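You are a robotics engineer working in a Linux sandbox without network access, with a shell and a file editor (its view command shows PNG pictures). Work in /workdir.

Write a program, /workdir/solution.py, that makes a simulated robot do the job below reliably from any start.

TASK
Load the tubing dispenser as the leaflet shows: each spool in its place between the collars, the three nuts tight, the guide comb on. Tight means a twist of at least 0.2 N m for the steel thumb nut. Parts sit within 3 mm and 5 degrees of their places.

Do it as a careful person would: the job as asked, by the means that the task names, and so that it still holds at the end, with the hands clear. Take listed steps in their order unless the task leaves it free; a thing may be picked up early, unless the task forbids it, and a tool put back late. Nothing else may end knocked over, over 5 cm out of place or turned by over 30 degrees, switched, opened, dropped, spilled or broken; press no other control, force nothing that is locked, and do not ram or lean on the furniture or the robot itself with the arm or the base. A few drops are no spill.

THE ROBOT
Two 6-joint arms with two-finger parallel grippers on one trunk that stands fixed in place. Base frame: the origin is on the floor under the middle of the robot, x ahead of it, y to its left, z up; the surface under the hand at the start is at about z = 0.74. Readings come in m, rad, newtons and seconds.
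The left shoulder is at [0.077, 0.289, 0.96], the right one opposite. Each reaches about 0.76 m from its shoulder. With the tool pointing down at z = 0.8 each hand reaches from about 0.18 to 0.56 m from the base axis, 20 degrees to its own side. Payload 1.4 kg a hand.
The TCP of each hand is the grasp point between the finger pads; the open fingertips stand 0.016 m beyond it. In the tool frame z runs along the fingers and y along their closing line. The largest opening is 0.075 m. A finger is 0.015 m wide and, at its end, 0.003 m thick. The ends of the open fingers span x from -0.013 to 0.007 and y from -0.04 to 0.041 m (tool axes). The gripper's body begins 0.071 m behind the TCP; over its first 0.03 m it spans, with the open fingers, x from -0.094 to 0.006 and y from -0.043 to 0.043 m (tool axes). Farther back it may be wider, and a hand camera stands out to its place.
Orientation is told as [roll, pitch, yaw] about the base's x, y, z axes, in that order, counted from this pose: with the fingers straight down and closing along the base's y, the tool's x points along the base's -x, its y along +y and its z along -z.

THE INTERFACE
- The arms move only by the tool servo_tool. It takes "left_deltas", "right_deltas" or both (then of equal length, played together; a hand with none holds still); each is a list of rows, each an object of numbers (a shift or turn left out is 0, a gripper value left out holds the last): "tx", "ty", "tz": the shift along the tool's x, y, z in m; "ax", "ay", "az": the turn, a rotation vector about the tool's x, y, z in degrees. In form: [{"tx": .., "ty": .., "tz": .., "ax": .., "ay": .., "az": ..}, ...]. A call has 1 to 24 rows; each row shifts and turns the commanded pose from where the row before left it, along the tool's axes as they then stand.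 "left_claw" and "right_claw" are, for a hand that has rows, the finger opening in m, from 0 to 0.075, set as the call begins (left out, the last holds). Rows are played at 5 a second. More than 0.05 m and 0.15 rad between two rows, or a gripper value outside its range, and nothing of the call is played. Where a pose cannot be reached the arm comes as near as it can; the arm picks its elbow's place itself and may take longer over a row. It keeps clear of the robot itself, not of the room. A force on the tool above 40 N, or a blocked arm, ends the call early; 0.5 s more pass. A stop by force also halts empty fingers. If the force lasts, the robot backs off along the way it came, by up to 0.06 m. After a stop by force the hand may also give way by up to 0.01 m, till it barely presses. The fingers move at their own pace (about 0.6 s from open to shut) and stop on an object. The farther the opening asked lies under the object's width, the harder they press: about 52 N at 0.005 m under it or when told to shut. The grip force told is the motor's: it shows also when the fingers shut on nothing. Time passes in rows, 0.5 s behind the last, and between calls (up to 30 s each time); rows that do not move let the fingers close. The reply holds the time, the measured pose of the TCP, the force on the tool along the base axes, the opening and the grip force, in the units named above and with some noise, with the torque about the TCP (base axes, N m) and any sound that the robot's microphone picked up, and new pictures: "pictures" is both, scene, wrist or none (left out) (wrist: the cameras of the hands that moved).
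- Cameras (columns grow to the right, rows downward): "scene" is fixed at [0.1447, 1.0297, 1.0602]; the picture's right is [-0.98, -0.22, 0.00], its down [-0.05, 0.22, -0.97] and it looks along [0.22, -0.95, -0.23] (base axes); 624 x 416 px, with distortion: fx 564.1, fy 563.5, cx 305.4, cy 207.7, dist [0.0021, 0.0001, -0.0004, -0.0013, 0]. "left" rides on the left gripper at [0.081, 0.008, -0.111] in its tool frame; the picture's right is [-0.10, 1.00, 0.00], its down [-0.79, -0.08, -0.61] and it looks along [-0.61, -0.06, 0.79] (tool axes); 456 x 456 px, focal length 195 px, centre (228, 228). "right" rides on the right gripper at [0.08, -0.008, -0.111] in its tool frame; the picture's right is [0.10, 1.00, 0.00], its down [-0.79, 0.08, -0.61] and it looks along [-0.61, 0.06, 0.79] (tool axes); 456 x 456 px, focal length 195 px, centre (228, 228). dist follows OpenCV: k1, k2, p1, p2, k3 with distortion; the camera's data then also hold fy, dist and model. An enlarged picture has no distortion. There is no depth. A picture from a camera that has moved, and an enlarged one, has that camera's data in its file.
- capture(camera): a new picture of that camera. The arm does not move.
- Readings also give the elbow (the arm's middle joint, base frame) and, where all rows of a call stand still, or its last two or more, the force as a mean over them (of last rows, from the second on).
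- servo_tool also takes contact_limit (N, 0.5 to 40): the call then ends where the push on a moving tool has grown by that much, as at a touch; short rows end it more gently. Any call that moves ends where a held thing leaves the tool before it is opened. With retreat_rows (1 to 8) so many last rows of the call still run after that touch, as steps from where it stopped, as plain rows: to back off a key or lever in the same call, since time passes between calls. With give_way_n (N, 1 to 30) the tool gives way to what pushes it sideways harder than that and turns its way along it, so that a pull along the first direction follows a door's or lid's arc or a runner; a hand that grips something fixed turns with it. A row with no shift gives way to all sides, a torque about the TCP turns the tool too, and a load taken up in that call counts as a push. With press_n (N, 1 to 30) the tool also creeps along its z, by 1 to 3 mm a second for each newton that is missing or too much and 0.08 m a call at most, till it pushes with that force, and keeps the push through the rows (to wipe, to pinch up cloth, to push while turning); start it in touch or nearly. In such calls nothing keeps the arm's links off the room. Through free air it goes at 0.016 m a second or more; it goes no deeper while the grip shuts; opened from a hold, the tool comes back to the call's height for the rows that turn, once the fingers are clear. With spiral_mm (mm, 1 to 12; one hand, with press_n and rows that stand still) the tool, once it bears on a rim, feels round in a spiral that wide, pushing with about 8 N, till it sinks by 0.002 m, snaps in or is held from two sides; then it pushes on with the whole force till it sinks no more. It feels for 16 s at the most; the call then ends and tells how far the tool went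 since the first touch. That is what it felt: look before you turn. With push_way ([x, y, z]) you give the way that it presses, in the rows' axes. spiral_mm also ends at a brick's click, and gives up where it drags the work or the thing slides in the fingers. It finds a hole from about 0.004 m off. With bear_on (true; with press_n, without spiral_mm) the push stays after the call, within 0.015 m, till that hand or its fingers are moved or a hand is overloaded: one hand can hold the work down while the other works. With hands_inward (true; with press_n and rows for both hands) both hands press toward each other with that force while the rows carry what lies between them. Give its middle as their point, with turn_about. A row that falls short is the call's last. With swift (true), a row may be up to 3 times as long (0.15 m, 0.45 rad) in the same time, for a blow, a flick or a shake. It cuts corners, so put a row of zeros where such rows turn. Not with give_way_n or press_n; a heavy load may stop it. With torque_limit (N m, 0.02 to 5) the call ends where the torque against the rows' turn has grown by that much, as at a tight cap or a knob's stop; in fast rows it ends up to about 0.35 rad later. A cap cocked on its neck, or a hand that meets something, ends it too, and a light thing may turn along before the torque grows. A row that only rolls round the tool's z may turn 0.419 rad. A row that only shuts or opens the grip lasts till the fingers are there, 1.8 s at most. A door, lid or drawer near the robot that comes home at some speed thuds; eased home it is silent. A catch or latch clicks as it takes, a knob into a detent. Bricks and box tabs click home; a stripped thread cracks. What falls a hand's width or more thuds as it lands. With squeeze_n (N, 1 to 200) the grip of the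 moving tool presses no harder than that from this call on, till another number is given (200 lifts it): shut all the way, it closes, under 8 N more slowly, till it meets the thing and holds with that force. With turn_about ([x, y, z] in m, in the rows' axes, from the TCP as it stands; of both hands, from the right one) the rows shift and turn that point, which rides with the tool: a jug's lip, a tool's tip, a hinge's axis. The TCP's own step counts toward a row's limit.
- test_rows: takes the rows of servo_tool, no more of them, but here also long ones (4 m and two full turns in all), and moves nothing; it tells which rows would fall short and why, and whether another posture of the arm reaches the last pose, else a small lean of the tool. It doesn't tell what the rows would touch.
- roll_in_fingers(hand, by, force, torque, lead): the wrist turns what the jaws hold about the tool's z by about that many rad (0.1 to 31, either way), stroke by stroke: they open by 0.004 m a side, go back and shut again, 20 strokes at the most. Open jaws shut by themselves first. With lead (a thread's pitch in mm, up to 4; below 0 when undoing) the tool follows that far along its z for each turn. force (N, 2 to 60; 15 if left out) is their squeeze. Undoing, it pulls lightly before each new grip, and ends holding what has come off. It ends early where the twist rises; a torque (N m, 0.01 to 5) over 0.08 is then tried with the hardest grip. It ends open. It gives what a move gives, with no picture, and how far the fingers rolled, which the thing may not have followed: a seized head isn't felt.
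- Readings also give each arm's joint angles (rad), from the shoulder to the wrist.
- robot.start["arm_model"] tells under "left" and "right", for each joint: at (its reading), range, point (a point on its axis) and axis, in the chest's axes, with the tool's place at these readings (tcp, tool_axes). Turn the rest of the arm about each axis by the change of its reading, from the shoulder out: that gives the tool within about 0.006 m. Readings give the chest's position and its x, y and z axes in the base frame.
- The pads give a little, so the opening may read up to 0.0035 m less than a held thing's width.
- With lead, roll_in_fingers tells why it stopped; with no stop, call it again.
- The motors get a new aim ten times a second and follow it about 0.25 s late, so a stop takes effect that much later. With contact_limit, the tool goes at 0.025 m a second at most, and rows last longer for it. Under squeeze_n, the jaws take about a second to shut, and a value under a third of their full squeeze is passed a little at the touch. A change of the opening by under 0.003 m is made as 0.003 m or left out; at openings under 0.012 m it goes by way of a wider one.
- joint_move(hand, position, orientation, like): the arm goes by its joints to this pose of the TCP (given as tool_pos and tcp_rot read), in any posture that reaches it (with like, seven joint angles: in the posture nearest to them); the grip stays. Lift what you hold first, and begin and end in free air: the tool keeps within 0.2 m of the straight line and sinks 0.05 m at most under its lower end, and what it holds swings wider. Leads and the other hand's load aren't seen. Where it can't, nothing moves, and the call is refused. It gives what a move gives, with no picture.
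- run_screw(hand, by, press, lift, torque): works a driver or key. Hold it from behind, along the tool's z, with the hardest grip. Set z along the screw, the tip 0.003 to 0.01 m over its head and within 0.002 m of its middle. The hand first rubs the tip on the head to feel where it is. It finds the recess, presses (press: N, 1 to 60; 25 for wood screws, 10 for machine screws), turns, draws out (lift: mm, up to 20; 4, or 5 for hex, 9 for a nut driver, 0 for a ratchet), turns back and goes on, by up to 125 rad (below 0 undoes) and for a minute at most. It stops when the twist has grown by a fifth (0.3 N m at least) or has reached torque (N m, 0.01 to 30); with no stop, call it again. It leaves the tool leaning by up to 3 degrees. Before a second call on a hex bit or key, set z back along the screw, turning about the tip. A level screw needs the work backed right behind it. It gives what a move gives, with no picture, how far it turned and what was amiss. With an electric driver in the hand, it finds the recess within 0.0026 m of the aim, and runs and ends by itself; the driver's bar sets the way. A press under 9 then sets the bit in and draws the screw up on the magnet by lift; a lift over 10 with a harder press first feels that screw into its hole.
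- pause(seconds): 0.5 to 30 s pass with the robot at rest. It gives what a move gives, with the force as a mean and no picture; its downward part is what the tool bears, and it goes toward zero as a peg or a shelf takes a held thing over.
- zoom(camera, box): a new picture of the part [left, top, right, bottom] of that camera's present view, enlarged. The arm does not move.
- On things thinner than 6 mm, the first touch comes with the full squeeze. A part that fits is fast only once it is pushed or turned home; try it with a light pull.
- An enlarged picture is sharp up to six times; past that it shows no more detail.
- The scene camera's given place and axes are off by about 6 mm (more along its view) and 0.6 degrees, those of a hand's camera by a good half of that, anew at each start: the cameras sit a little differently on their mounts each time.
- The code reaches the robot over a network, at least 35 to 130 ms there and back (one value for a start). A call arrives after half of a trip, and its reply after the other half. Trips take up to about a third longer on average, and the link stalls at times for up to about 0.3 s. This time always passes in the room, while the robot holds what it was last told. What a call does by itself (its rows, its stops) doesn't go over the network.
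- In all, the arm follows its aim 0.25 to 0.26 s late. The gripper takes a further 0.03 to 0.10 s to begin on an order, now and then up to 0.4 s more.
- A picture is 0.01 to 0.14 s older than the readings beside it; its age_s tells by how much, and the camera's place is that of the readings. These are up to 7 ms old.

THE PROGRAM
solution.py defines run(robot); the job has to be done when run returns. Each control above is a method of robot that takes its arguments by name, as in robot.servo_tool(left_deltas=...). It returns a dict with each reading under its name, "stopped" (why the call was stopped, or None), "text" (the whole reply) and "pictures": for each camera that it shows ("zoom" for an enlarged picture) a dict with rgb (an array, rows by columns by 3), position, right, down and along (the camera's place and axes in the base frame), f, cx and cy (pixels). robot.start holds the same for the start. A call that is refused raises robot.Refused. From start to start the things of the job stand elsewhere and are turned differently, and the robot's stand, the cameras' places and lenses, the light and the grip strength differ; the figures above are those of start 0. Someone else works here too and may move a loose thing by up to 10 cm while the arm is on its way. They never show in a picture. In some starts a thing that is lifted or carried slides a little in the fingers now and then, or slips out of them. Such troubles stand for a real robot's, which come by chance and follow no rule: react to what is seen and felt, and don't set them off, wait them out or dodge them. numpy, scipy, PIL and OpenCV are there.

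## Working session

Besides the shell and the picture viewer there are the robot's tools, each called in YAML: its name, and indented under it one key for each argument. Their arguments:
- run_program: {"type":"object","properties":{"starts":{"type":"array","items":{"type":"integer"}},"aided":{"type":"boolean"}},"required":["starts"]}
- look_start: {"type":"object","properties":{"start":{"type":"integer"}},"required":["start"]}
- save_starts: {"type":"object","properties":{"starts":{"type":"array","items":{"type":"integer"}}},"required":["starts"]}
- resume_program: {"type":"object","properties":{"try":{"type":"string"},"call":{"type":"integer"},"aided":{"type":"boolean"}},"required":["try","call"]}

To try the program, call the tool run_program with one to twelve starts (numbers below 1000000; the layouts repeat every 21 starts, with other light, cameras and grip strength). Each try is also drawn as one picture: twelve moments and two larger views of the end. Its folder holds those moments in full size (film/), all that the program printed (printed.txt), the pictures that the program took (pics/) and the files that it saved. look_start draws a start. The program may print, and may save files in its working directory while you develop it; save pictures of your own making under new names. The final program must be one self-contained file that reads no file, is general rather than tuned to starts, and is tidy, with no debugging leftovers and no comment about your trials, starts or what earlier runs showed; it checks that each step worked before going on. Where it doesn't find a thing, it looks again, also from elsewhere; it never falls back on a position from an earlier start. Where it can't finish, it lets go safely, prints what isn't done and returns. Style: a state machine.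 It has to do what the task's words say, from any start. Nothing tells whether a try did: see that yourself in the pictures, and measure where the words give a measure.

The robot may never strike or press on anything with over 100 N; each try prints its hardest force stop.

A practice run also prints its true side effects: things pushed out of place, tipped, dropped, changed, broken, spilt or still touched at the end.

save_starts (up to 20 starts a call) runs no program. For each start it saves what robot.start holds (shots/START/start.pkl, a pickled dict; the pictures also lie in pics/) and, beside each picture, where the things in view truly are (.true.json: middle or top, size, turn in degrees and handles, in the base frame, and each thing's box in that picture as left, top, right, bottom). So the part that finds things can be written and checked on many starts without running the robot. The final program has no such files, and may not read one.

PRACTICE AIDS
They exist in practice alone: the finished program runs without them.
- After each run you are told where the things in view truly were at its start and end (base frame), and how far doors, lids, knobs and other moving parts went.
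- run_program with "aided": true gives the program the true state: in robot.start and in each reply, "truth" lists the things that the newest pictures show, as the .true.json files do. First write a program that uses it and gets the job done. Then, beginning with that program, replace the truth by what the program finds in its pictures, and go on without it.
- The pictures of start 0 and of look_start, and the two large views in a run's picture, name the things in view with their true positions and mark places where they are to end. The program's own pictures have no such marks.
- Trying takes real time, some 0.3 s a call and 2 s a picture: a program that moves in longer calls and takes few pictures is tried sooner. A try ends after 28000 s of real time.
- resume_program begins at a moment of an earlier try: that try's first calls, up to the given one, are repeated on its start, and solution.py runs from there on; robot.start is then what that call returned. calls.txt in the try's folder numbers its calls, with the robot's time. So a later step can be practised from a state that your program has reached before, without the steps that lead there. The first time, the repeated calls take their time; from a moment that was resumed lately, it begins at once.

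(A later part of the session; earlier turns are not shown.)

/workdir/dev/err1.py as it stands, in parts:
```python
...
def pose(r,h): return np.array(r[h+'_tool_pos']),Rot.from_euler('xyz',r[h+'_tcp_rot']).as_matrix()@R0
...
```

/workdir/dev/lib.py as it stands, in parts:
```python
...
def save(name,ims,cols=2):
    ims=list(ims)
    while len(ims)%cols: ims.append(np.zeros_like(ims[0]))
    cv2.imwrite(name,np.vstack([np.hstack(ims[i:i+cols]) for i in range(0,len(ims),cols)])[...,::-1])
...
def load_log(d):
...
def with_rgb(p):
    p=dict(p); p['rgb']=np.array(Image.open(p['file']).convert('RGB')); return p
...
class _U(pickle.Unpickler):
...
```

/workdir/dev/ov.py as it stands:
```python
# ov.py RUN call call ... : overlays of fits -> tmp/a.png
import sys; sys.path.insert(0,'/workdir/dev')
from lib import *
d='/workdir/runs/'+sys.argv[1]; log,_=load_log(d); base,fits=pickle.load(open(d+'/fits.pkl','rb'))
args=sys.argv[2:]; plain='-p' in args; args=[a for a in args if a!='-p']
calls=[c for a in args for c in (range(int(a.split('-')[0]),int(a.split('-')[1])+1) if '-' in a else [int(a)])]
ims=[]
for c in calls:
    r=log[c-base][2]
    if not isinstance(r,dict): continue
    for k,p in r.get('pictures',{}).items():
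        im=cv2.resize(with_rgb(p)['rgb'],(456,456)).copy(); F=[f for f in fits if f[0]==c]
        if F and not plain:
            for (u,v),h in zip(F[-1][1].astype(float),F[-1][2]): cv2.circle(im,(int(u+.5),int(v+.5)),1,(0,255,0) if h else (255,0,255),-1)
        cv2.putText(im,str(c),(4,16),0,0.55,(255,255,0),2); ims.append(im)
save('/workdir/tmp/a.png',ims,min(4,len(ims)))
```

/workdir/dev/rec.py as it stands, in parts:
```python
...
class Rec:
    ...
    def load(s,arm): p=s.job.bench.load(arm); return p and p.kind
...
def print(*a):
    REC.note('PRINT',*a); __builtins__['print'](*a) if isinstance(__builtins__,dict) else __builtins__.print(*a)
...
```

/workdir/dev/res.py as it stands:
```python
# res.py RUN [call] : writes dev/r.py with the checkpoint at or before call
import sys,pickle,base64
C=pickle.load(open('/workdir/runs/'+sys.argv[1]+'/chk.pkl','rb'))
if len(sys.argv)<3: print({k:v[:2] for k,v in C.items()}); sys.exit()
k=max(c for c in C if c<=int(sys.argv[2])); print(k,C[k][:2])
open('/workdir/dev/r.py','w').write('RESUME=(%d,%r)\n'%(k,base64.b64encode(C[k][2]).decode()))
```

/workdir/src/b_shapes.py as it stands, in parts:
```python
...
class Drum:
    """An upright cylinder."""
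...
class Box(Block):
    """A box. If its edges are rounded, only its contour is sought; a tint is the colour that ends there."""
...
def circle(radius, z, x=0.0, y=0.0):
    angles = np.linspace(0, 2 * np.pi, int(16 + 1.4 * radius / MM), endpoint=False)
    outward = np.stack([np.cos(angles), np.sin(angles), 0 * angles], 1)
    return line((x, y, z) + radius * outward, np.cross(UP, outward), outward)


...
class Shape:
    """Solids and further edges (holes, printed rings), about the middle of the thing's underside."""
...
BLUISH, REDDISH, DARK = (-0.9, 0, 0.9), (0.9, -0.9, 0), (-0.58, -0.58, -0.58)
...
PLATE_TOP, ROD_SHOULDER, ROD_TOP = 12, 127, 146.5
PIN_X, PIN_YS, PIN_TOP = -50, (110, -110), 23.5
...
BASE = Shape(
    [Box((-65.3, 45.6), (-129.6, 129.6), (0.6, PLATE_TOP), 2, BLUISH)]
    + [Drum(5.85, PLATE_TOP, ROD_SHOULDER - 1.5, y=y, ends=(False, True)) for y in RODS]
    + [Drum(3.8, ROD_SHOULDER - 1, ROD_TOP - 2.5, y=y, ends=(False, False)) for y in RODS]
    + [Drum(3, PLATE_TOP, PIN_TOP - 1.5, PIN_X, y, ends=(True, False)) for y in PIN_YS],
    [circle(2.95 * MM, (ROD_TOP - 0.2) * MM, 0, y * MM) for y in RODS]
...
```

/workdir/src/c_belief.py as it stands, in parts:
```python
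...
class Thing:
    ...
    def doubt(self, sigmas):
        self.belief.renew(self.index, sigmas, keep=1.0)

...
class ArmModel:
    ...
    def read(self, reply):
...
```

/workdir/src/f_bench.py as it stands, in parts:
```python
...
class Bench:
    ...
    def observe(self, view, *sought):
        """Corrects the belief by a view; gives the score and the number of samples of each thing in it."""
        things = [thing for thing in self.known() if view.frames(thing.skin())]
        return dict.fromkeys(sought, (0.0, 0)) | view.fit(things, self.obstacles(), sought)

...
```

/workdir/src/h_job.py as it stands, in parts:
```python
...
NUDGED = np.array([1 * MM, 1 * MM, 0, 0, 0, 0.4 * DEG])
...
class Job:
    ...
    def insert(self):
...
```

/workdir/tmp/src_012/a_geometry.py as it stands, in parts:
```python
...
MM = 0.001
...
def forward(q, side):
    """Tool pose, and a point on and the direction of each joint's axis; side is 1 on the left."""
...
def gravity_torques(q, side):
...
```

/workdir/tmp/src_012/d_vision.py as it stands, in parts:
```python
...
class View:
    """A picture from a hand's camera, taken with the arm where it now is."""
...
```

View /workdir/tmp/a.png

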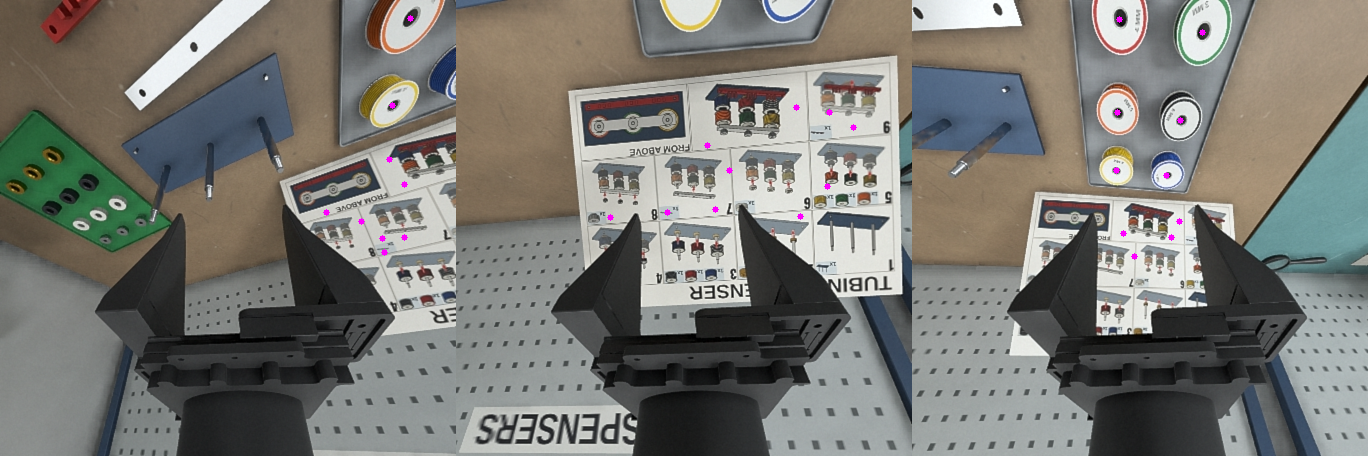

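```bash
cd /workdir; for s in 5 9 14 19 11; do echo "--- $s"; grep -B7 -m1 "PRINT" runs/027_start$s/notes.txt | cut -c1-130; python3 dev/res.py 027_start$s | tr ')' '\n' | grep recover | head -3 | tr '\n' ' '; echo; done; grep -B9 -A3 "Step 20" runs/027_start19/notes.txt | cut -c1-130
```

```text
--- 5
[642] == pick 19 comb right tilt 40 merit 0.81 
[645]    fit comb 0.84/282 | spool 0.40/260 spool 0.15/6 spool 0.40/108 spool 0.31/9
[647]    fit comb 0.87/280 | spool 0.22/43 spool 0.23/31 space 0.42/12 spool 0.39/164
[648]    land [-0.1  1.8] high [1.8]
[651]    fit comb 0.79/268 | space 0.33/3
[651] == carry 19
[653]    fit base 0.40/152 | spool 0.35/73 spool 0.41/34
[653] PRINT Step 20: the base is not where it was.
, 653: ('recover', 19 , 660: ('recover', 19 , 662: ('recover', 19 
--- 9
[444] == choose 17
[444] == pick 17 nut right tilt 50 merit 1.01 
[448]    fit nut 0.87/63 | 
[450]    fit nut 0.91/63 | 
[451]    land [-0.6 -0.9] high [-0.7]
[454]    fit nut 0.88/49 | 
[454] == carry 17
[454] PRINT Step 18: no clear way for the arm.
, 454: ('recover', 17 , 457: ('recover', 17 , 460: ('recover', 17 
--- 14
[752]    sunk -6.38 [-0.7  0.1 -1.2  0.1] [-0.1, 0.5, 0.2]
[753]    low 0.00 2.87 [-1.3, 2.3, 0.5]
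[753] == release 19
[755] == check 19
[756]    fit comb 0.80/240 | brass 0.25/4 brass 0.32/7
[756] == choose 20
[756] == finish 20
[756] PRINT Step 21: no clear way for the arm.
, 756: ('recover', 20 , 759: ('recover', 20 
--- 19
[634] == choose 19
[634] == pick 19 comb left tilt 40 merit 0.94 
[637]    fit comb 0.91/281 | 
[639]    fit comb 0.93/281 | white 0.38/8
[640]    land [0.8 0.5] high [0.9]
[643]    fit comb 0.92/269 | brass 0.39/4 nut 0.00/1
[643] == carry 19
[643] PRINT Step 20: no clear way for the arm.
, 643: ('recover', 19 , 661: ('recover', 20 , 664: ('recover', 20 
--- 11
[679]    sunk -10.27 [-0.6  0.1  0.   0.1] [-0.5, -0.3, 0.0]
[680]    low 0.00 -0.23 [-0.2, -2.4, 1.4]
[680] == release 19
[682] == check 19
[683]    fit comb 0.80/241 | brass 0.00/3
[683] == choose 20
[683] == finish 20
[683] PRINT Step 21: no clear way for the arm.
, 683: ('recover', 20 , 686: ('recover', 20 
[630]    fit comb 0.88/263 | 
[634]    fit comb 0.89/287 | 
[634] == choose 19
[634] == pick 19 comb left tilt 40 merit 0.94 
[637]    fit comb 0.91/281 | 
[639]    fit comb 0.93/281 | white 0.38/8
[640]    land [0.8 0.5] high [0.9]
[643]    fit comb 0.92/269 | brass 0.39/4 nut 0.00/1
[643] == carry 19
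[643] PRINT Step 20: no clear way for the arm.
[643] == recover 19
[646] == search 19
[646] == carry 19
```

```bash
cd /workdir; grep -h "fit base 0\.[345]" runs/027_start{5,9,11,14,19}/notes.txt | cut -c1-60 | paste -sd' ' | cut -c1-1500; python3 dev/ov.py 027_start5 645 651 653 604; cp tmp/a.png tmp/b.png; grep -A4 "== carry 19" runs/027_start{11,14,19}/notes.txt | grep "fit" | cut -c1-120
```

```text
[327]    fit base 0.56/331 | bar 0.28/106 [440]    fit base 0.58/212 | white 0.00/7 [653]    fit base 0.40/152 | spool 0.35/73 spool 0.41/34 [9]    fit base 0.50/114 |  [274]    fit base 0.45/91 | spool 0.39/29 [347]    fit base 0.53/285 | bar 0.38/40 [392]    fit base 0.40/82 |  [316]    fit base 0.58/327 |  [596]    fit base 0.58/117 | white 0.33/30 white 0.33/22 [635]    fit base 0.30/108 |  [641]    fit base 0.30/112 | white 0.00/1 bar 0.41/76 [668]    fit base 0.50/156 |  [309]    fit base 0.59/327 |  [666]    fit base 0.53/99 |  [739]    fit base 0.50/150 |  [288]    fit base 0.58/247 |  [307]    fit base 0.56/310 |  [376]    fit base 0.53/121 | spool 0.40/24 white 0.22/23 whi [648]    fit base 0.45/157 | 
runs/027_start11/notes.txt-[668]    fit base 0.50/156 | 
runs/027_start11/notes.txt-[669]    fit comb 0.82/268 | space 0.37/10
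runs/027_start14/notes.txt-[739]    fit base 0.50/150 | 
runs/027_start14/notes.txt-[740]    fit comb 0.79/262 | base 0.42/148
runs/027_start19/notes.txt-[648]    fit base 0.45/157 | 
runs/027_start19/notes.txt-[649]    fit comb 0.81/269 | 
```

View /workdir/tmp/b.png

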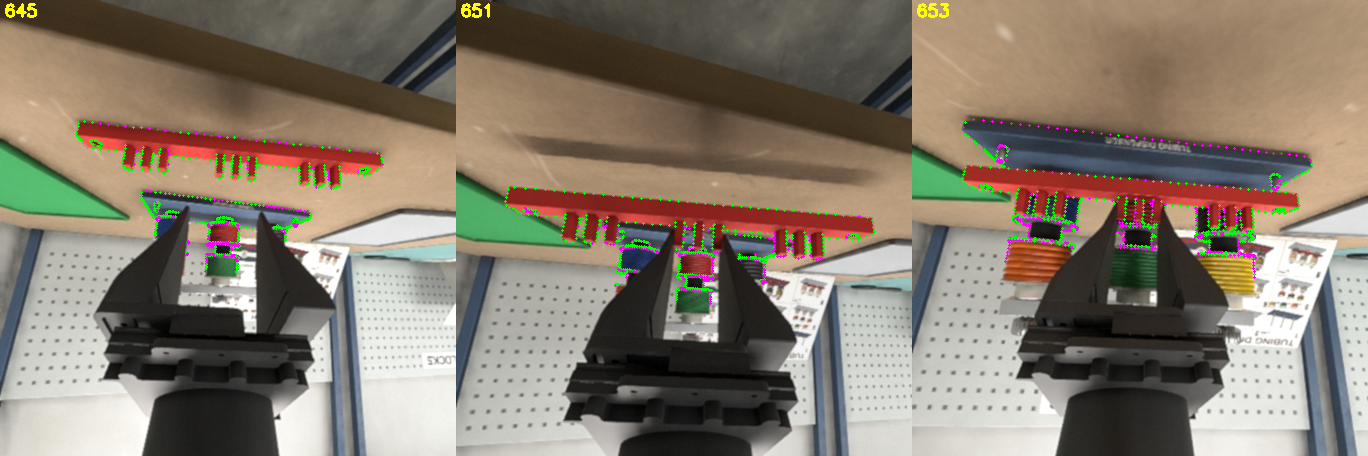

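```bash
cd /workdir; cat > dev/zv.py <<'E'
# zv.py RUN call l t r b [scale] ... : enlarged overlay
import sys; sys.path.insert(0,'/workdir/dev')
from lib import *
A=sys.argv[1:]; ims=[]
while A:
    d='/workdir/runs/'+A[0]; c,l,t,r,b=map(int,A[1:6]); A=A[6:]
    log,_=load_log(d); base,fits=pickle.load(open(d+'/fits.pkl','rb'))
    (k,p),=log[c-base][2]['pictures'].items(); s=1400/(r-l)
    im=cv2.resize(with_rgb(p)['rgb'][t:b,l:r],(1400,int((b-t)*s)),interpolation=cv2.INTER_CUBIC)
    F=[f for f in fits if f[0]==c]
    for (u,v),h in zip(F[-1][1].astype(float),F[-1][2]): cv2.circle(im,(int((u+.5-l)*s),int((v+.5-t)*s)),2,(0,255,0) if h else (255,0,255),-1)
    ims.append(im)
save('/workdir/tmp/a.png',ims,1)
E
python3 dev/zv.py 027_start5 653 40 100 420 220 027_start11 668 40 100 420 220
```

```text
(no output)
```

View /workdir/tmp/a.png

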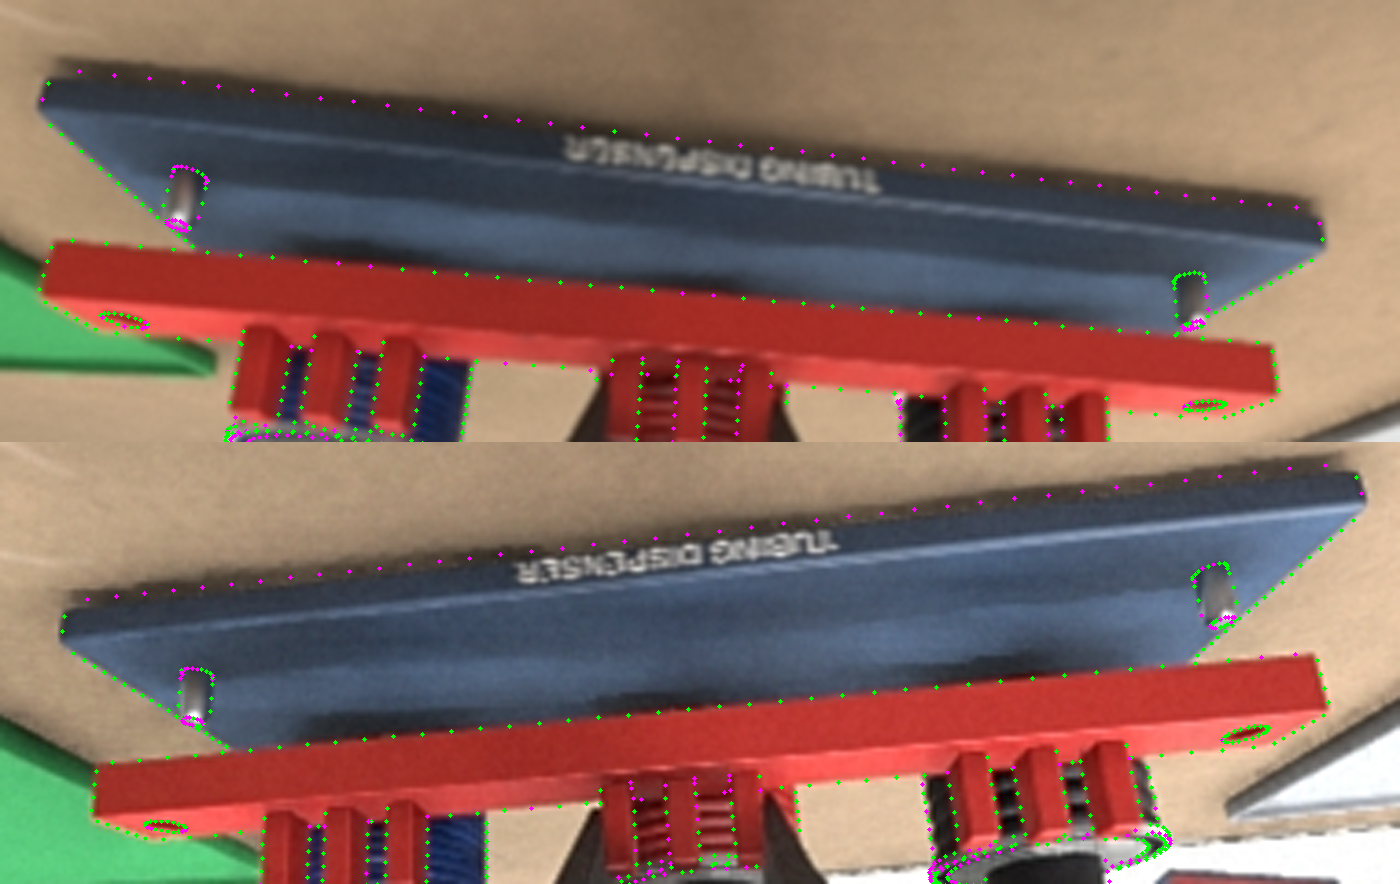

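```bash
cd /workdir; cat > tmp/b2.py <<'E'
import sys; sys.path.insert(0,'/workdir/dev')
from lib import *
import lib, copy
from multiprocessing import Pool
cases=[]
for s in (5,9,11,14,19):
    d=f'/workdir/runs/027_start{s}'; log,_=load_log(d); C=pickle.load(open(d+'/chk.pkl','rb'))
    for c,(nm,n,_) in C.items():
        if nm=='carry' and n in (0,2,4,7,10,13,16,18,19):
            k=c+1
            while k<len(log) and log[k][0]=='servo_tool': k+=1
            if k<len(log) and log[k][0]=='zoom' and k>c+1: cases.append((s,c,n,C[c][2],[l[2] for l in log[c+1:k]],with_rgb(log[k][2]['pictures']['zoom'])))
def shape(x0,x1,yh,z0,rd,pr,pt,ptr):
    return Shape([Box((x0, x1), (-yh, yh), (z0, PLATE_TOP), rd, BLUISH)]+BASE.solids[1:7]
    + [Drum(pr, PLATE_TOP, pt - 1.5, PIN_X, y, ends=(True, False)) for y in PIN_YS],
    BASE.marks[:3]+ [circle(ptr * MM, pt * MM, PIN_X * MM, y * MM) for y in PIN_YS], 110, ROD_TOP, reach=146)
def ev(p):
    out=[]
    for s,c,n,blob,reps,pic in cases:
        job=lib._U(io.BytesIO(zlib.decompress(blob))).load(); arm=job.plan.arm; b=job.bench; b.base.shape=shape(*p)
        for r in reps: arm.read(r)
        b.base.doubt(NUDGED); out.append(b.observe(View(arm,pic),b.base)[b.base][0])
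    return np.array(out)
if __name__=='__main__':
    p=np.array([-65.3,45.6,129.6,0.6,2,3,23.5,2]); N=np.array([c[2] for c in cases]); print(len(cases))
    with Pool(4) as P:
        for i,vals in ((3,(0.6,1.6,2.2,3.0)),(0,(-64.7,-65.3,-65.9,-66.5)),(4,(0.6,1.2,2,2.8)),(1,(44.6,45.1,45.6,46.1)),(2,(129.2,129.6,130,130.4)),(5,(2.6,2.8,3,3.2)),(6,(22.5,23.2,23.9,24.6)),(7,(1.3,1.7,2.1,2.5)),(3,(1.2,1.8,2.4,3.0))):
            ps=[np.where(np.arange(8)==i,v,p) for v in vals]; R=P.map(ev,ps)
            sc=[r[N<19].mean()*0.7+0.3*r[N==19].mean() for r in R]; print(i,vals,np.array([r[N<19].mean() for r in R])*100,np.array([r[N==19].mean() for r in R])*100,flush=True); p=ps[int(np.argmax(sc))]
    print(p)
E
nproc; OMP_NUM_THREADS=1 OPENBLAS_NUM_THREADS=1 timeout 550 python3 tmp/b2.py
```

```text
2
43
3 (0.6, 1.6, 2.2, 3.0) [77.44 78.19 78.91 79.69] [45.81 48.98 59.69 60.35]
0 (-64.7, -65.3, -65.9, -66.5) [77.45 79.69 77.95 75.64] [47.31 60.35 60.67 59.44]
4 (0.6, 1.2, 2, 2.8) [74.23 78.44 79.69 78.89] [51.66 59.99 60.35 47.16]
1 (44.6, 45.1, 45.6, 46.1) [76.3  79.28 79.69 78.33] [60.62 60.44 60.35 60.97]
2 (129.2, 129.6, 130, 130.4) [79.41 79.69 79.04 75.28] [56.26 60.35 60.06 53.02]
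5 (2.6, 2.8, 3, 3.2) [78.23 79.28 79.69 79.09] [56.44 58.53 60.35 59.87]
6 (22.5, 23.2, 23.9, 24.6) [77.42 79.52 79.28 76.24] [60.38 61.61 56.85 54.47]
7 (1.3, 1.7, 2.1, 2.5) [77.06 79.44 79.15 76.95] [60.93 61.51 61.81 58.69]
3 (1.2, 1.8, 2.4, 3.0) [77.73 78.4  78.99 79.44] [48.65 54.85 62.61 61.51]
[-65.3  45.6 129.6   2.4   2.    3.   23.2   1.7]
```

```bash
cd /workdir; for s in 5 11 14 19; do echo "--- $s"; sed -n '/== start_nut/,$p' runs/027_start$s/notes.txt | grep "sunk\|pulled\|gauge \|twists\| at \|TRUTH.*\(left\|right\)" | grep -v == | sed 's/TRUTH \[[^]]*\] yaw [-0-9.]* tilt [0-9] \(\[[^]]*\]\) *TRUTH.*\] /\1 /; s/^\[[0-9]*\] *//' | paste -sd'|' | sed 's/|sunk/\nsunk/g; s/|gauge \([567]\)/\ngauge \1/g' | cut -c1-420; done
```

```text
--- 5
sunk -1.20 [-0.1  0.5] [4.3, 2.2, 0.0]|pulled -1.44 9.93 [0.0, -0.3, -2.2]
sunk -1.78 [-0.  -0.4] [3.8, 2.7, 0.6]|pulled -2.21 1.30 [0.6, -0.3, -7.1]
sunk -0.84 [0.1 0.1] [6.2, 2.0, 1.9]|pulled -1.78 0.77 [-0.5, -0.6, -1.4]
sunk -1.12 [ 0.5 -0.3] [4.6, 1.1, -0.5]|pulled -1.76 0.40 [-3.9, -3.2, -4.0]
gauge 6.50|TRUTH [0.54, 0.02, 0.873] yaw 90.0 tilt 0 [0.867, 0.879] left 30.00 120.00|gauge 1.89|TRUTH [0.54, 0.02, 0.873] yaw 90.0 tilt 0 [0.867, 0.879] left 30.00 120.00|at [-2.7 -0.3 -3.2]|twists [0.21, 0.29, 0.47, 0.46]
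gauge 6.59|TRUTH [0.54, 0.02, 0.873] yaw 90.0 tilt 0 [0.867, 0.879] left 45.00 120.00|gauge 1.91|TRUTH [0.54, 0.02, 0.873] yaw 90.0 tilt 0 [0.867, 0.879] left 45.00 120.00|at [-0.8 -1.  -3. ]|twists [0.23, 0.17, 0.27, 0.2, 0.37, 0.4, 0.4]
gauge 6.76|TRUTH [0.54, 0.02, 0.873] yaw 90.0 tilt 0 [0.867, 0.879] right 35.00 120.00|gauge 2.08|TRUTH [0.54, 0.02, 0.873] yaw 90.0 tilt 0 [0.867, 0.879] right 35.00 120.00|at [ 0.5 -0.1 -0.2]|twists [0.26, 0.26, 0.36, 0.45, 0.46]
--- 11
sunk -1.09 [0.9 0.3] [-1.5, -1.5, 4.2]|pulled -1.03 0.65 [-2.5, -4.2, -4.0]
sunk -1.26 [ 0.6 -0.3] [4.8, 1.1, 0.2]|pulled -1.53 0.80 [-2.5, -4.5, -3.2]
sunk -0.41 [0.3 1.1] [3.2, 1.2, 2.1]|pulled -0.45 0.57 [-1.0, -1.3, -2.6]
gauge 7.10|TRUTH [0.54, 0.02, 0.873] yaw -90.0 tilt 0 [0.867, 0.879] left 35.00 120.00|gauge 2.06|TRUTH [0.54, 0.021, 0.873] yaw -89.0 tilt 0 [0.867, 0.879] left 35.00 120.00|at [ 0.9  2.1 -4. ]|twists [0.29, 0.33, 0.41, 0.53]
gauge 6.63|TRUTH [0.54, 0.021, 0.873] yaw -90.0 tilt 0 [0.867, 0.879] left 50.00 120.00|gauge 1.98|TRUTH [0.54, 0.021, 0.873] yaw -90.0 tilt 0 [0.867, 0.879] left 50.00 120.00|at [ 0.6 -0.4 -3.6]|twists [0.16, 0.31, 0.21, 0.4, 0.36, 0.69]
gauge 6.39|TRUTH [0.54, 0.021, 0.873] yaw -89.0 tilt 0 [0.867, 0.879] right 35.00 120.00|gauge 1.75|TRUTH [0.54, 0.021, 0.873] yaw -89.0 tilt 0 [0.867, 0.879] right 35.00 120.00|at [-1.1 -0.8 -0.8]|twists [0.27, 0.26, 0.36, 0.28, 0.2, 0.18, 0.18, 0.54]
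sunk -10.27 [-0.6  0.1  0.   0.1] [-0.5, -0.3, 0.0]
--- 14
sunk -1.98 [-0.4 -0.5] [0.9, 0.1, 3.7]|pulled -1.70 1.80 [-0.8, 0.0, -6.2]
sunk -0.28 [-0.1  0. ] [5.0, 1.7, 1.5]|pulled -1.95 1.79 [3.0, 1.6, -2.3]
sunk -0.76 [0.3 0.4] [4.3, 1.2, 1.6]|pulled -1.55 0.43 [-4.0, -4.9, -4.9]
gauge 6.70|TRUTH [0.538, 0.07, 0.873] yaw 91.0 tilt 0 [0.867, 0.879] left 25.00 120.00|gauge 2.07|TRUTH [0.538, 0.07, 0.873] yaw 91.0 tilt 0 [0.867, 0.879] left 25.00 120.00|at [-0.8  0.3 -1.3]|twists [0.22, 0.23, 0.23, 0.16, 0.19, 0.32, 0.32, 0.33]|gauge -0.53|TRUTH [0.538, 0.07, 0.873] yaw 91.0 tilt 0 [0.867, 0.879] left 25.00 120.00|at [-1.6 -0.5 -1.2]|twists [0.28, 0.3, 0.34, 0.24, 0.16, 0.14, 0.17, 0.31]|gauge -
gauge 6.68|TRUTH [0.538, 0.07, 0.873] yaw 91.0 tilt 0 [0.867, 0.879] left 30.00 120.00|gauge 2.07|TRUTH [0.538, 0.07, 0.873] yaw 91.0 tilt 0 [0.867, 0.879] left 30.00 120.00|at [-1.6 -1.  -2.3]|twists [0.31, 0.33, 0.28, 0.31, 0.27, 0.27, 0.15, 0.17]|gauge -0.37|TRUTH [0.538, 0.07, 0.873] yaw 91.0 tilt 0 [0.867, 0.879] left 30.00 120.00|at [-1.   0.5 -2.1]|twists [0.31, 0.52, 0.45]
gauge 6.52|TRUTH [0.538, 0.07, 0.873] yaw 91.0 tilt 0 [0.867, 0.879] right 40.00 120.00|gauge 1.85|TRUTH [0.538, 0.07, 0.873] yaw 91.0 tilt 0 [0.867, 0.879] right 40.00 120.00|at [-1.1 -0.2 -0.2]|twists [0.24, 0.33, 0.3, 0.41, 0.48]
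sunk -6.38 [-0.7  0.1 -1.2  0.1] [-0.1, 0.5, 0.2]
--- 19
sunk -0.78 [-0.1  0.6] [0.3, 0.2, 5.6]|pulled -0.79 0.80 [-0.1, -3.3, -9.3]
sunk -0.99 [0.1 0.2] [-0.4, 0.2, 2.3]|pulled -1.16 1.15 [2.8, 0.5, -6.3]
sunk -0.84 [0.  0.2] [4.4, 3.1, 0.6]|pulled -1.76 1.01 [-2.0, -5.5, -3.8]
gauge 6.56|TRUTH [0.489, 0.171, 0.873] yaw -90.0 tilt 0 [0.867, 0.879] left 25.00 120.00|gauge 1.95|TRUTH [0.489, 0.171, 0.873] yaw -90.0 tilt 0 [0.867, 0.879] left 25.00 120.00|at [-0.4 -0.5 -1.1]|twists [0.27, 0.46, 0.4]
gauge 6.88|TRUTH [0.489, 0.171, 0.873] yaw -90.0 tilt 0 [0.867, 0.879] left 25.00 120.00|gauge 2.20|TRUTH [0.489, 0.171, 0.873] yaw -90.0 tilt 0 [0.867, 0.879] left 25.00 120.00|at [-2.1  1.  -4.4]|twists [0.3, 0.37, 0.44, 0.5]
gauge 6.98|TRUTH [0.489, 0.171, 0.873] yaw -90.0 tilt 0 [0.867, 0.879] left 25.00 120.00|gauge 2.50|TRUTH [0.489, 0.171, 0.873] yaw -90.0 tilt 0 [0.867, 0.879] left 25.00 120.00|at [-0.1  0.  -1.4]|twists [0.32, 0.38, 0.45]
sunk -10.08 [-0.7 -0.1 -0.4 -0.1] [0.8, -0.4, 1.2]
```

```bash
cd /workdir; python3 - <<'E'
import pickle,re,numpy as np
for s in (5,11,14,19):
    log,notes=pickle.load(open(f'runs/027_start{s}/log.pkl','rb'))
    L=open(f'runs/027_start{s}/notes.txt').read().split('\n')
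    for i,l in enumerate(L):
        if 'twists' in l:
            c=int(l[1:l.index(']')]); r=log[c][2]
            g=[(round(r[a+'_grip_force']),a) for a in ('left','right') if r[a+'_grip_force']>5]
            f=lambda t:re.findall(r'TRUTH (\[.*?\]) yaw (\S+)',t)[0]
            print(s,g,f(L[i-2]),f(L[i+1])[1],l[l.index('twists')+6:])
E
```

```text
5 [(60, 'left')] ('[0.54, 0.02, 0.873]', '90.0') 90.0  [0.21, 0.29, 0.47, 0.46]
5 [(61, 'left')] ('[0.54, 0.02, 0.873]', '90.0') 90.0  [0.23, 0.17, 0.27, 0.2, 0.37, 0.4, 0.4]
5 [(59, 'right')] ('[0.54, 0.02, 0.873]', '90.0') 90.0  [0.26, 0.26, 0.36, 0.45, 0.46]
11 [(52, 'left')] ('[0.54, 0.021, 0.873]', '-90.0') -90.0  [0.29, 0.33, 0.41, 0.53]
11 [(52, 'left')] ('[0.54, 0.021, 0.873]', '-89.0') -89.0  [0.16, 0.31, 0.21, 0.4, 0.36, 0.69]
11 [(52, 'right')] ('[0.54, 0.021, 0.873]', '-89.0') -89.0  [0.27, 0.26, 0.36, 0.28, 0.2, 0.18, 0.18, 0.54]
14 [(53, 'left')] ('[0.538, 0.07, 0.873]', '91.0') 91.0  [0.22, 0.23, 0.23, 0.16, 0.19, 0.32, 0.32, 0.33]
14 [(52, 'left')] ('[0.538, 0.07, 0.873]', '91.0') 91.0  [0.28, 0.3, 0.34, 0.24, 0.16, 0.14, 0.17, 0.31]
14 [(52, 'left')] ('[0.538, 0.07, 0.873]', '91.0') 91.0  [0.31, 0.37, 0.31, 0.15, 0.19, 0.1, 0.2, 0.3]
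14 [(52, 'left')] ('[0.538, 0.07, 0.873]', '91.0') 91.0  [0.31, 0.44, 0.37, 0.36, 0.24, 0.14, 0.19, 0.2]
14 [(52, 'left')] ('[0.538, 0.07, 0.873]', '91.0') 91.0  [0.31, 0.33, 0.28, 0.31, 0.27, 0.27, 0.15, 0.17]
14 [(52, 'left')] ('[0.538, 0.07, 0.873]', '91.0') 91.0  [0.31, 0.52, 0.45]
14 [(53, 'right')] ('[0.538, 0.07, 0.873]', '91.0') 91.0  [0.24, 0.33, 0.3, 0.41, 0.48]
19 [(53, 'left')] ('[0.489, 0.171, 0.873]', '-90.0') -90.0  [0.27, 0.46, 0.4]
19 [(53, 'left')] ('[0.489, 0.171, 0.873]', '-90.0') -90.0  [0.3, 0.37, 0.44, 0.5]
19 [(53, 'left')] ('[0.489, 0.171, 0.873]', '-90.0') -90.0  [0.32, 0.38, 0.45]
```

```bash
cd /workdir; cat > tmp/l1.py <<'E'
import sys; sys.path.insert(0,'/workdir/dev')
from lib import *
D=[]
for s in (0,5,7,9,11,14,19):
    log,notes=pickle.load(open(f'/workdir/runs/027_start{s}/log.pkl','rb'))
    for n,name,qt,q,aim,pull,travel,free,bias,fr,op,load,state in notes:
        side=1 if name=='left' else -1; pose,pts,ax=forward(q,side)
        D.append(dict(s=s,name=name,qt=qt,q=q,lag=aim-q,pull=pull,travel=travel,free=free,load=load,state=state,g=gravity_torques(q,side),lev=np.cross(ax,pose[:3,3]-pts)[:,2],bias=bias,fr=fr,n=n))
pickle.dump(D,open('/workdir/tmp/lag.pkl','wb'))
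F=[d for d in D if d['free']]
for j in range(6):
    E=[d for d in F if abs(d['travel'][j])>0.008]
    y=np.array([d['lag'][j] for d in E])*1000; p=np.array([d['pull'][j] for d in E]); g=np.array([d['g'][j] for d in E]); lev=np.array([d['lev'][j] for d in E])
    tr=np.array([abs(d['travel'][j]) for d in E]); miss=np.array([d['qt'][j]-d['q'][j] for d in E])*1000
    keys=sorted({(d['s'],d['name']) for d in E}); O=np.array([[(d['s'],d['name'])==k for k in keys] for d in E],float)
    W=np.stack([lev*np.array([d['load']==k for d in E]) for k in ('bar','spool','comb','nut','brass collar')],1)
    def fit(*cols):
        X=np.column_stack([O,O*p[:,None],*cols]); c=np.linalg.lstsq(X,y,rcond=None)[0]; return c,np.std(y-X@c)
    c0,r0=fit(); c1,r1=fit(g,p*abs(g),W); c2,r2=fit(g,p*abs(g),W,p*np.log(tr/0.05),p*(tr<0.025))
    k=len(keys)
    print(j,len(E),'online miss %.2f'%np.sqrt((miss**2).mean()),'const %.2f +g,w %.2f +travel %.2f'%(r0,r1,r2),'coef',c2[2*k:])
    print('     bias',c2[:k].round(1),'\n     fric',c2[k:2*k].round(1),'mean|g| %.1f'%abs(g).mean())
E
python3 tmp/l1.py
```

```text
0 955 online miss 3.49 const 3.43 +g,w 3.43 +travel 3.42 coef [ 0.    0.    0.    0.    0.    0.    0.   -0.16 -0.49]
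     bias [ 0.6 -0.4 -0.5  0.6  0.2  0.3  0.8  0.7 -1.4  0.1 -1.2  0.3  3.6  0.2] 
     fric [4.5 7.4 4.1 4.5 4.2 4.8 4.8 5.8 4.7 4.1 4.2 3.7 5.2 5.1] mean|g| 0.0
1 1691 online miss 5.97 const 8.15 +g,w 7.78 +travel 7.78 coef [ 0.03  1.15 11.71  7.89  0.4   0.37  5.3  -0.14 -0.79]
     bias [ -1.4  -5.7  -9.  -10.9  -2.1  -2.4   1.2  -4.5   4.7  -0.8   8.    5.8  -2.2  -1.8] 
     fric [5.  4.  4.4 6.  4.4 3.8 5.  5.8 5.6 4.5 8.1 5.8 5.7 7.1] mean|g| 9.7
2 1713 online miss 11.10 const 14.61 +g,w 14.39 +travel 14.34 coef [-0.22 -0.04 34.29 -3.25 19.5  20.33  6.43  0.85 -0.51]
     bias [  2.    2.3   7.1  18.9  -2.2   0.1 -12.5  -0.7 -14.3  -5.2 -12.4 -19.4  -0.5  -4.7] 
     fric [ 7.5  6.6  4.   5.8  8.8  7.1  9.7  8.4 13.9  8.  13.9 10.7  8.6  9.6] mean|g| 5.1
3 1868 online miss 8.17 const 9.29 +g,w 9.06 +travel 8.96 coef [ -1.85   1.81 155.31  46.06  37.33  16.55  31.21   0.65  -5.07]
     bias [ -1.1   3.4  -1.6 -10.    2.   -0.1   8.    3.3   6.3   2.2   2.7  10.   -0.    2. ] 
     fric [ 7.7 10.9  7.6  6.9  9.9  7.6  7.3  7.8 12.   8.1 11.3 11.6  7.6  8.1] mean|g| 0.6
4 832 online miss 4.64 const 4.57 +g,w 4.32 +travel 4.16 coef [  10.11    5.31  171.53  142.84  183.81   68.29 -227.43    0.45   -2.22]
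     bias [-1.1  3.7 -0.6  3.5 -0.6 -0.7  2.3 -1.3  0.3 -0.7 -2.5 -2.9  1.4 -1.8] 
     fric [ 8.2 12.2  6.5 10.3  8.3  7.5  7.9  9.5  6.6  9.9  9.7  9.6 10.6 10. ] mean|g| 0.1
5 879 online miss 3.67 const 3.75 +g,w 3.70 +travel 3.65 coef [   0.      0.   2006.05 -319.08 3571.03  190.35 -464.72    0.48    0.47]
     bias [-1.   3.9  3.3  5.3  0.1 -1.  -1.8 -0.3 -1.5  0.9 -0.3  1.8  3.1  1.6] 
     fric [6.9 7.3 7.  8.1 6.9 5.4 5.2 4.2 5.4 7.1 4.9 4.8 4.5 5.6] mean|g| 0.0
```

```bash
cd /workdir; ls; wc -l src/*.py dev/*; cat dev/build.sh; cat dev/ed.py; cat dev/x.py; cat dev/rec.py
```

```text
__pycache__
dev
pics
runs
shots
solution.py
src
start0
tmp
   161 src/a_geometry.py
   185 src/b_shapes.py
   148 src/c_belief.py
   198 src/d_vision.py
   149 src/d_vision2.py
   154 src/e_motion.py
   144 src/f_bench.py
   149 src/g_plan.py
   319 src/h_job.py
    40 dev/ba0.py
    30 dev/base0.py
    68 dev/base1.py
     3 dev/build.sh
    50 dev/dims.py
    19 dev/disc.py
     8 dev/ed.py
    39 dev/err0.py
    50 dev/err1.py
    53 dev/fing.py
   138 dev/fit0.py
    18 dev/jl.py
    40 dev/kin.py
    41 dev/lay.py
    36 dev/lib.py
    13 dev/meas.py
    11 dev/mont.py
     3 dev/n.sh
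    16 dev/ov.py
     1 dev/r.py
    21 dev/reach.py
    75 dev/rec.py
     6 dev/res.py
    25 dev/t1.py
    41 dev/t2.py
    26 dev/t3.py
    18 dev/t4.py
    15 dev/util.py
    12 dev/x.py
    27 dev/x_close.py
    21 dev/x_dither.py
     9 dev/x_survey.py
    13 dev/zv.py
  2593 total
#!/bin/bash
# build.sh [extra files appended after src]
cd /workdir; cat src/*.py "$@" > solution.py; python3 -m py_compile solution.py && wc -l solution.py
def sub(p,*pairs):
    p='/workdir/src/'+p; s=open(p).read()
    for a,b in zip(pairs[::2],pairs[1::2]):
        if isinstance(a,tuple):
            i=s.index(a[0]); j=s.index(a[1],i) if a[1] else len(s); s=s[:i]+b+s[j:]
        else:
            assert s.count(a)==1,(a,s.count(a)); s=s.replace(a,b)
    open(p,'w').write(s)
MOST_TROUBLES=3
def tn(job,k='nut'):
    p=job.plan.part.place()
    c=[t for t in (REC.truth or []) if k in t['name']]
    if not c: return ''
    t=min(c,key=lambda t:length(np.array(t['centre'])-p)); return '   TRUTH %s yaw %s tilt %s %s'%(t['centre'],t['yaw'],t['tilt'],t['foot_top_z'])
_t=Job.tighten; _g=Job.gauge_nut
def tighten(self):
    self.plan.arm.look(self.plan.part.skin()); REC.note(tn(self),tn(self,'bar')); r=_t(self); self.plan.arm.look(self.plan.part.skin()); REC.note(tn(self),tn(self,'bar')); return r
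def gauge_nut(self):
    r=_g(self); REC.note(tn(self),tn(self,'bar'),self.plan.arm.name,180-lean_of(self.plan.grasp.hand)/DEG,self.plan.goal.sweep/DEG); return r
Job.tighten=tighten; Job.gauge_nut=gauge_nut

# ---- dev recorder
import pickle as _pk, traceback as _tb, time as _time, os as _os, sys as _sys, base64 as _b64, zlib as _zl, io as _io
np.set_printoptions(precision=1,suppress=True,linewidth=220)
class Rec:
    def __init__(s,robot):
        s._r=robot; s.start=robot.start; s.Refused=robot.Refused; s.log=[('start',{},s._strip(robot.start))]; s.notes=[]; s.truth=robot.start.get('truth'); s.lines=[]; s.base=0; s.fits=[]; s.chk={}
    def n(s): return s.base+len(s.log)-1
    def note(s,*a):
        s.lines.append('[%d] '%s.n()+' '.join(('%.2f'%x if isinstance(x,float) else str(x)) for x in a))
    def load(s,arm): p=s.job.bench.load(arm); return p and p.kind
    def _strip(s,r):
        r=dict(r); r.pop('arm_model',None)
        if 'pictures' in r: r['pictures']={k:{a:b for a,b in p.items() if a!='rgb'} for k,p in r['pictures'].items()}
        return r
    def __getattr__(s,n):
        if n.startswith('__'): raise AttributeError(n)
        f=getattr(s._r,n)
        def g(**kw):
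            try: r=f(**kw)
            except s.Refused as e:
                s.log.append((n,kw,str(e))); s.note('REFUSED',str(e)); raise
            s.log.append((n,kw,s._strip(r)))
            if r.get('truth'): s.truth=r['truth']
            if r.get('stopped'): s.note('STOPPED',r['stopped'])
            for l in r.get('text','').split('\n'):
                if 'sound' in l or 'heard' in l: s.note('SOUND',l)
            return r
        return g
_fit=View.fit
def _fit2(self,things,others,sought=()):
    r=_fit(self,things,others,sought)
    if hasattr(self,'last'):
        e,h=self.last; REC.fits.append((REC.n(),e.pixels.astype(np.float16),(h>0.4)))
    if sought: REC.note('   fit',' '.join('%s %.2f/%d'%(t.kind,*r[t]) for t in r if t in sought),'|',' '.join('%s %.2f/%d'%(t.kind[:5],*r[t]) for t in r if t not in sought and r[t][1] and r[t][0]<0.42))
    return r
View.fit=_fit2
class _P(_pk.Pickler):
    def persistent_id(s,o):
        if o is REC: return 'robot'
        if isinstance(o,Shape):
            for k,v in SHAPES.items(): 
                if v is o: return 'shape:'+k
        if o is PLATFORM: return 'class:PLATFORM'
        if isinstance(o,type) and globals().get(o.__name__) is o: return 'class:'+o.__name__
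class _U(_pk.Unpickler):
    def persistent_load(s,p):
        return REC if p=='robot' else SHAPES[p[6:]] if p.startswith('shape:') else globals()[p[6:]]
def _dump(job):
    st=job.state; job.state=st.__name__; keep=[a.reply for a in job.bench.arms]
    for a in job.bench.arms: a.reply=REC._strip(a.reply)
    f=_io.BytesIO(); _P(f).dump(job); job.state=st
    for a,k in zip(job.bench.arms,keep): a.reply=k
    return _zl.compress(f.getvalue())
def print(*a):
    REC.note('PRINT',*a); __builtins__['print'](*a) if isinstance(__builtins__,dict) else __builtins__.print(*a)
RESUME=None; STOP=lambda job: False; HOOK=None
def run(robot):
    global REC
    REC=Rec(robot); t0=_time.time(); job=None
    try:
        if RESUME:
            REC.base=RESUME[0]; job=_U(_io.BytesIO(_zl.decompress(_b64.b64decode(RESUME[1])))).load(); job.state=getattr(job,job.state)
        else: job=Job(REC)
        REC.job=job
        if HOOK: HOOK(job)
        while job.state is not None and not STOP(job):
            nm=REC.state=job.state.__name__; p=job.plan
            REC.note('==',nm,len(job.placed),*((p.part.kind,p.arm.name,'tilt %.0f'%(180-lean_of(p.grasp.hand)/DEG),'merit %.2f'%p.merit,'aside %s'%(p.goal.pose[:2,3]*100) if p.aside else '') if nm=='pick' else ()))
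            if nm in ('choose','tighten','carry','start_nut','recover','gauge_nut'): REC.chk[REC.n()]=(nm,len(job.placed),_dump(job))
            job.state=job.step() if hasattr(job,'step') else job.state()
        if job.state is not None: REC.chk[REC.n()]=(job.state.__name__,len(job.placed),_dump(job))
    except Exception: print(_tb.format_exc()[-700:])
    _pk.dump((REC.log,REC.notes),open('log.pkl','wb')); _pk.dump((REC.base,REC.fits),open('fits.pkl','wb')); _pk.dump(REC.chk,open('chk.pkl','wb')); open('notes.txt','w').write('\n'.join(REC.lines)+'\n')
    print('placed',len(job.placed) if job else 0,'tight',len(job.tight),'calls',REC.n(),'real %.0f s'%(_time.time()-t0))
```

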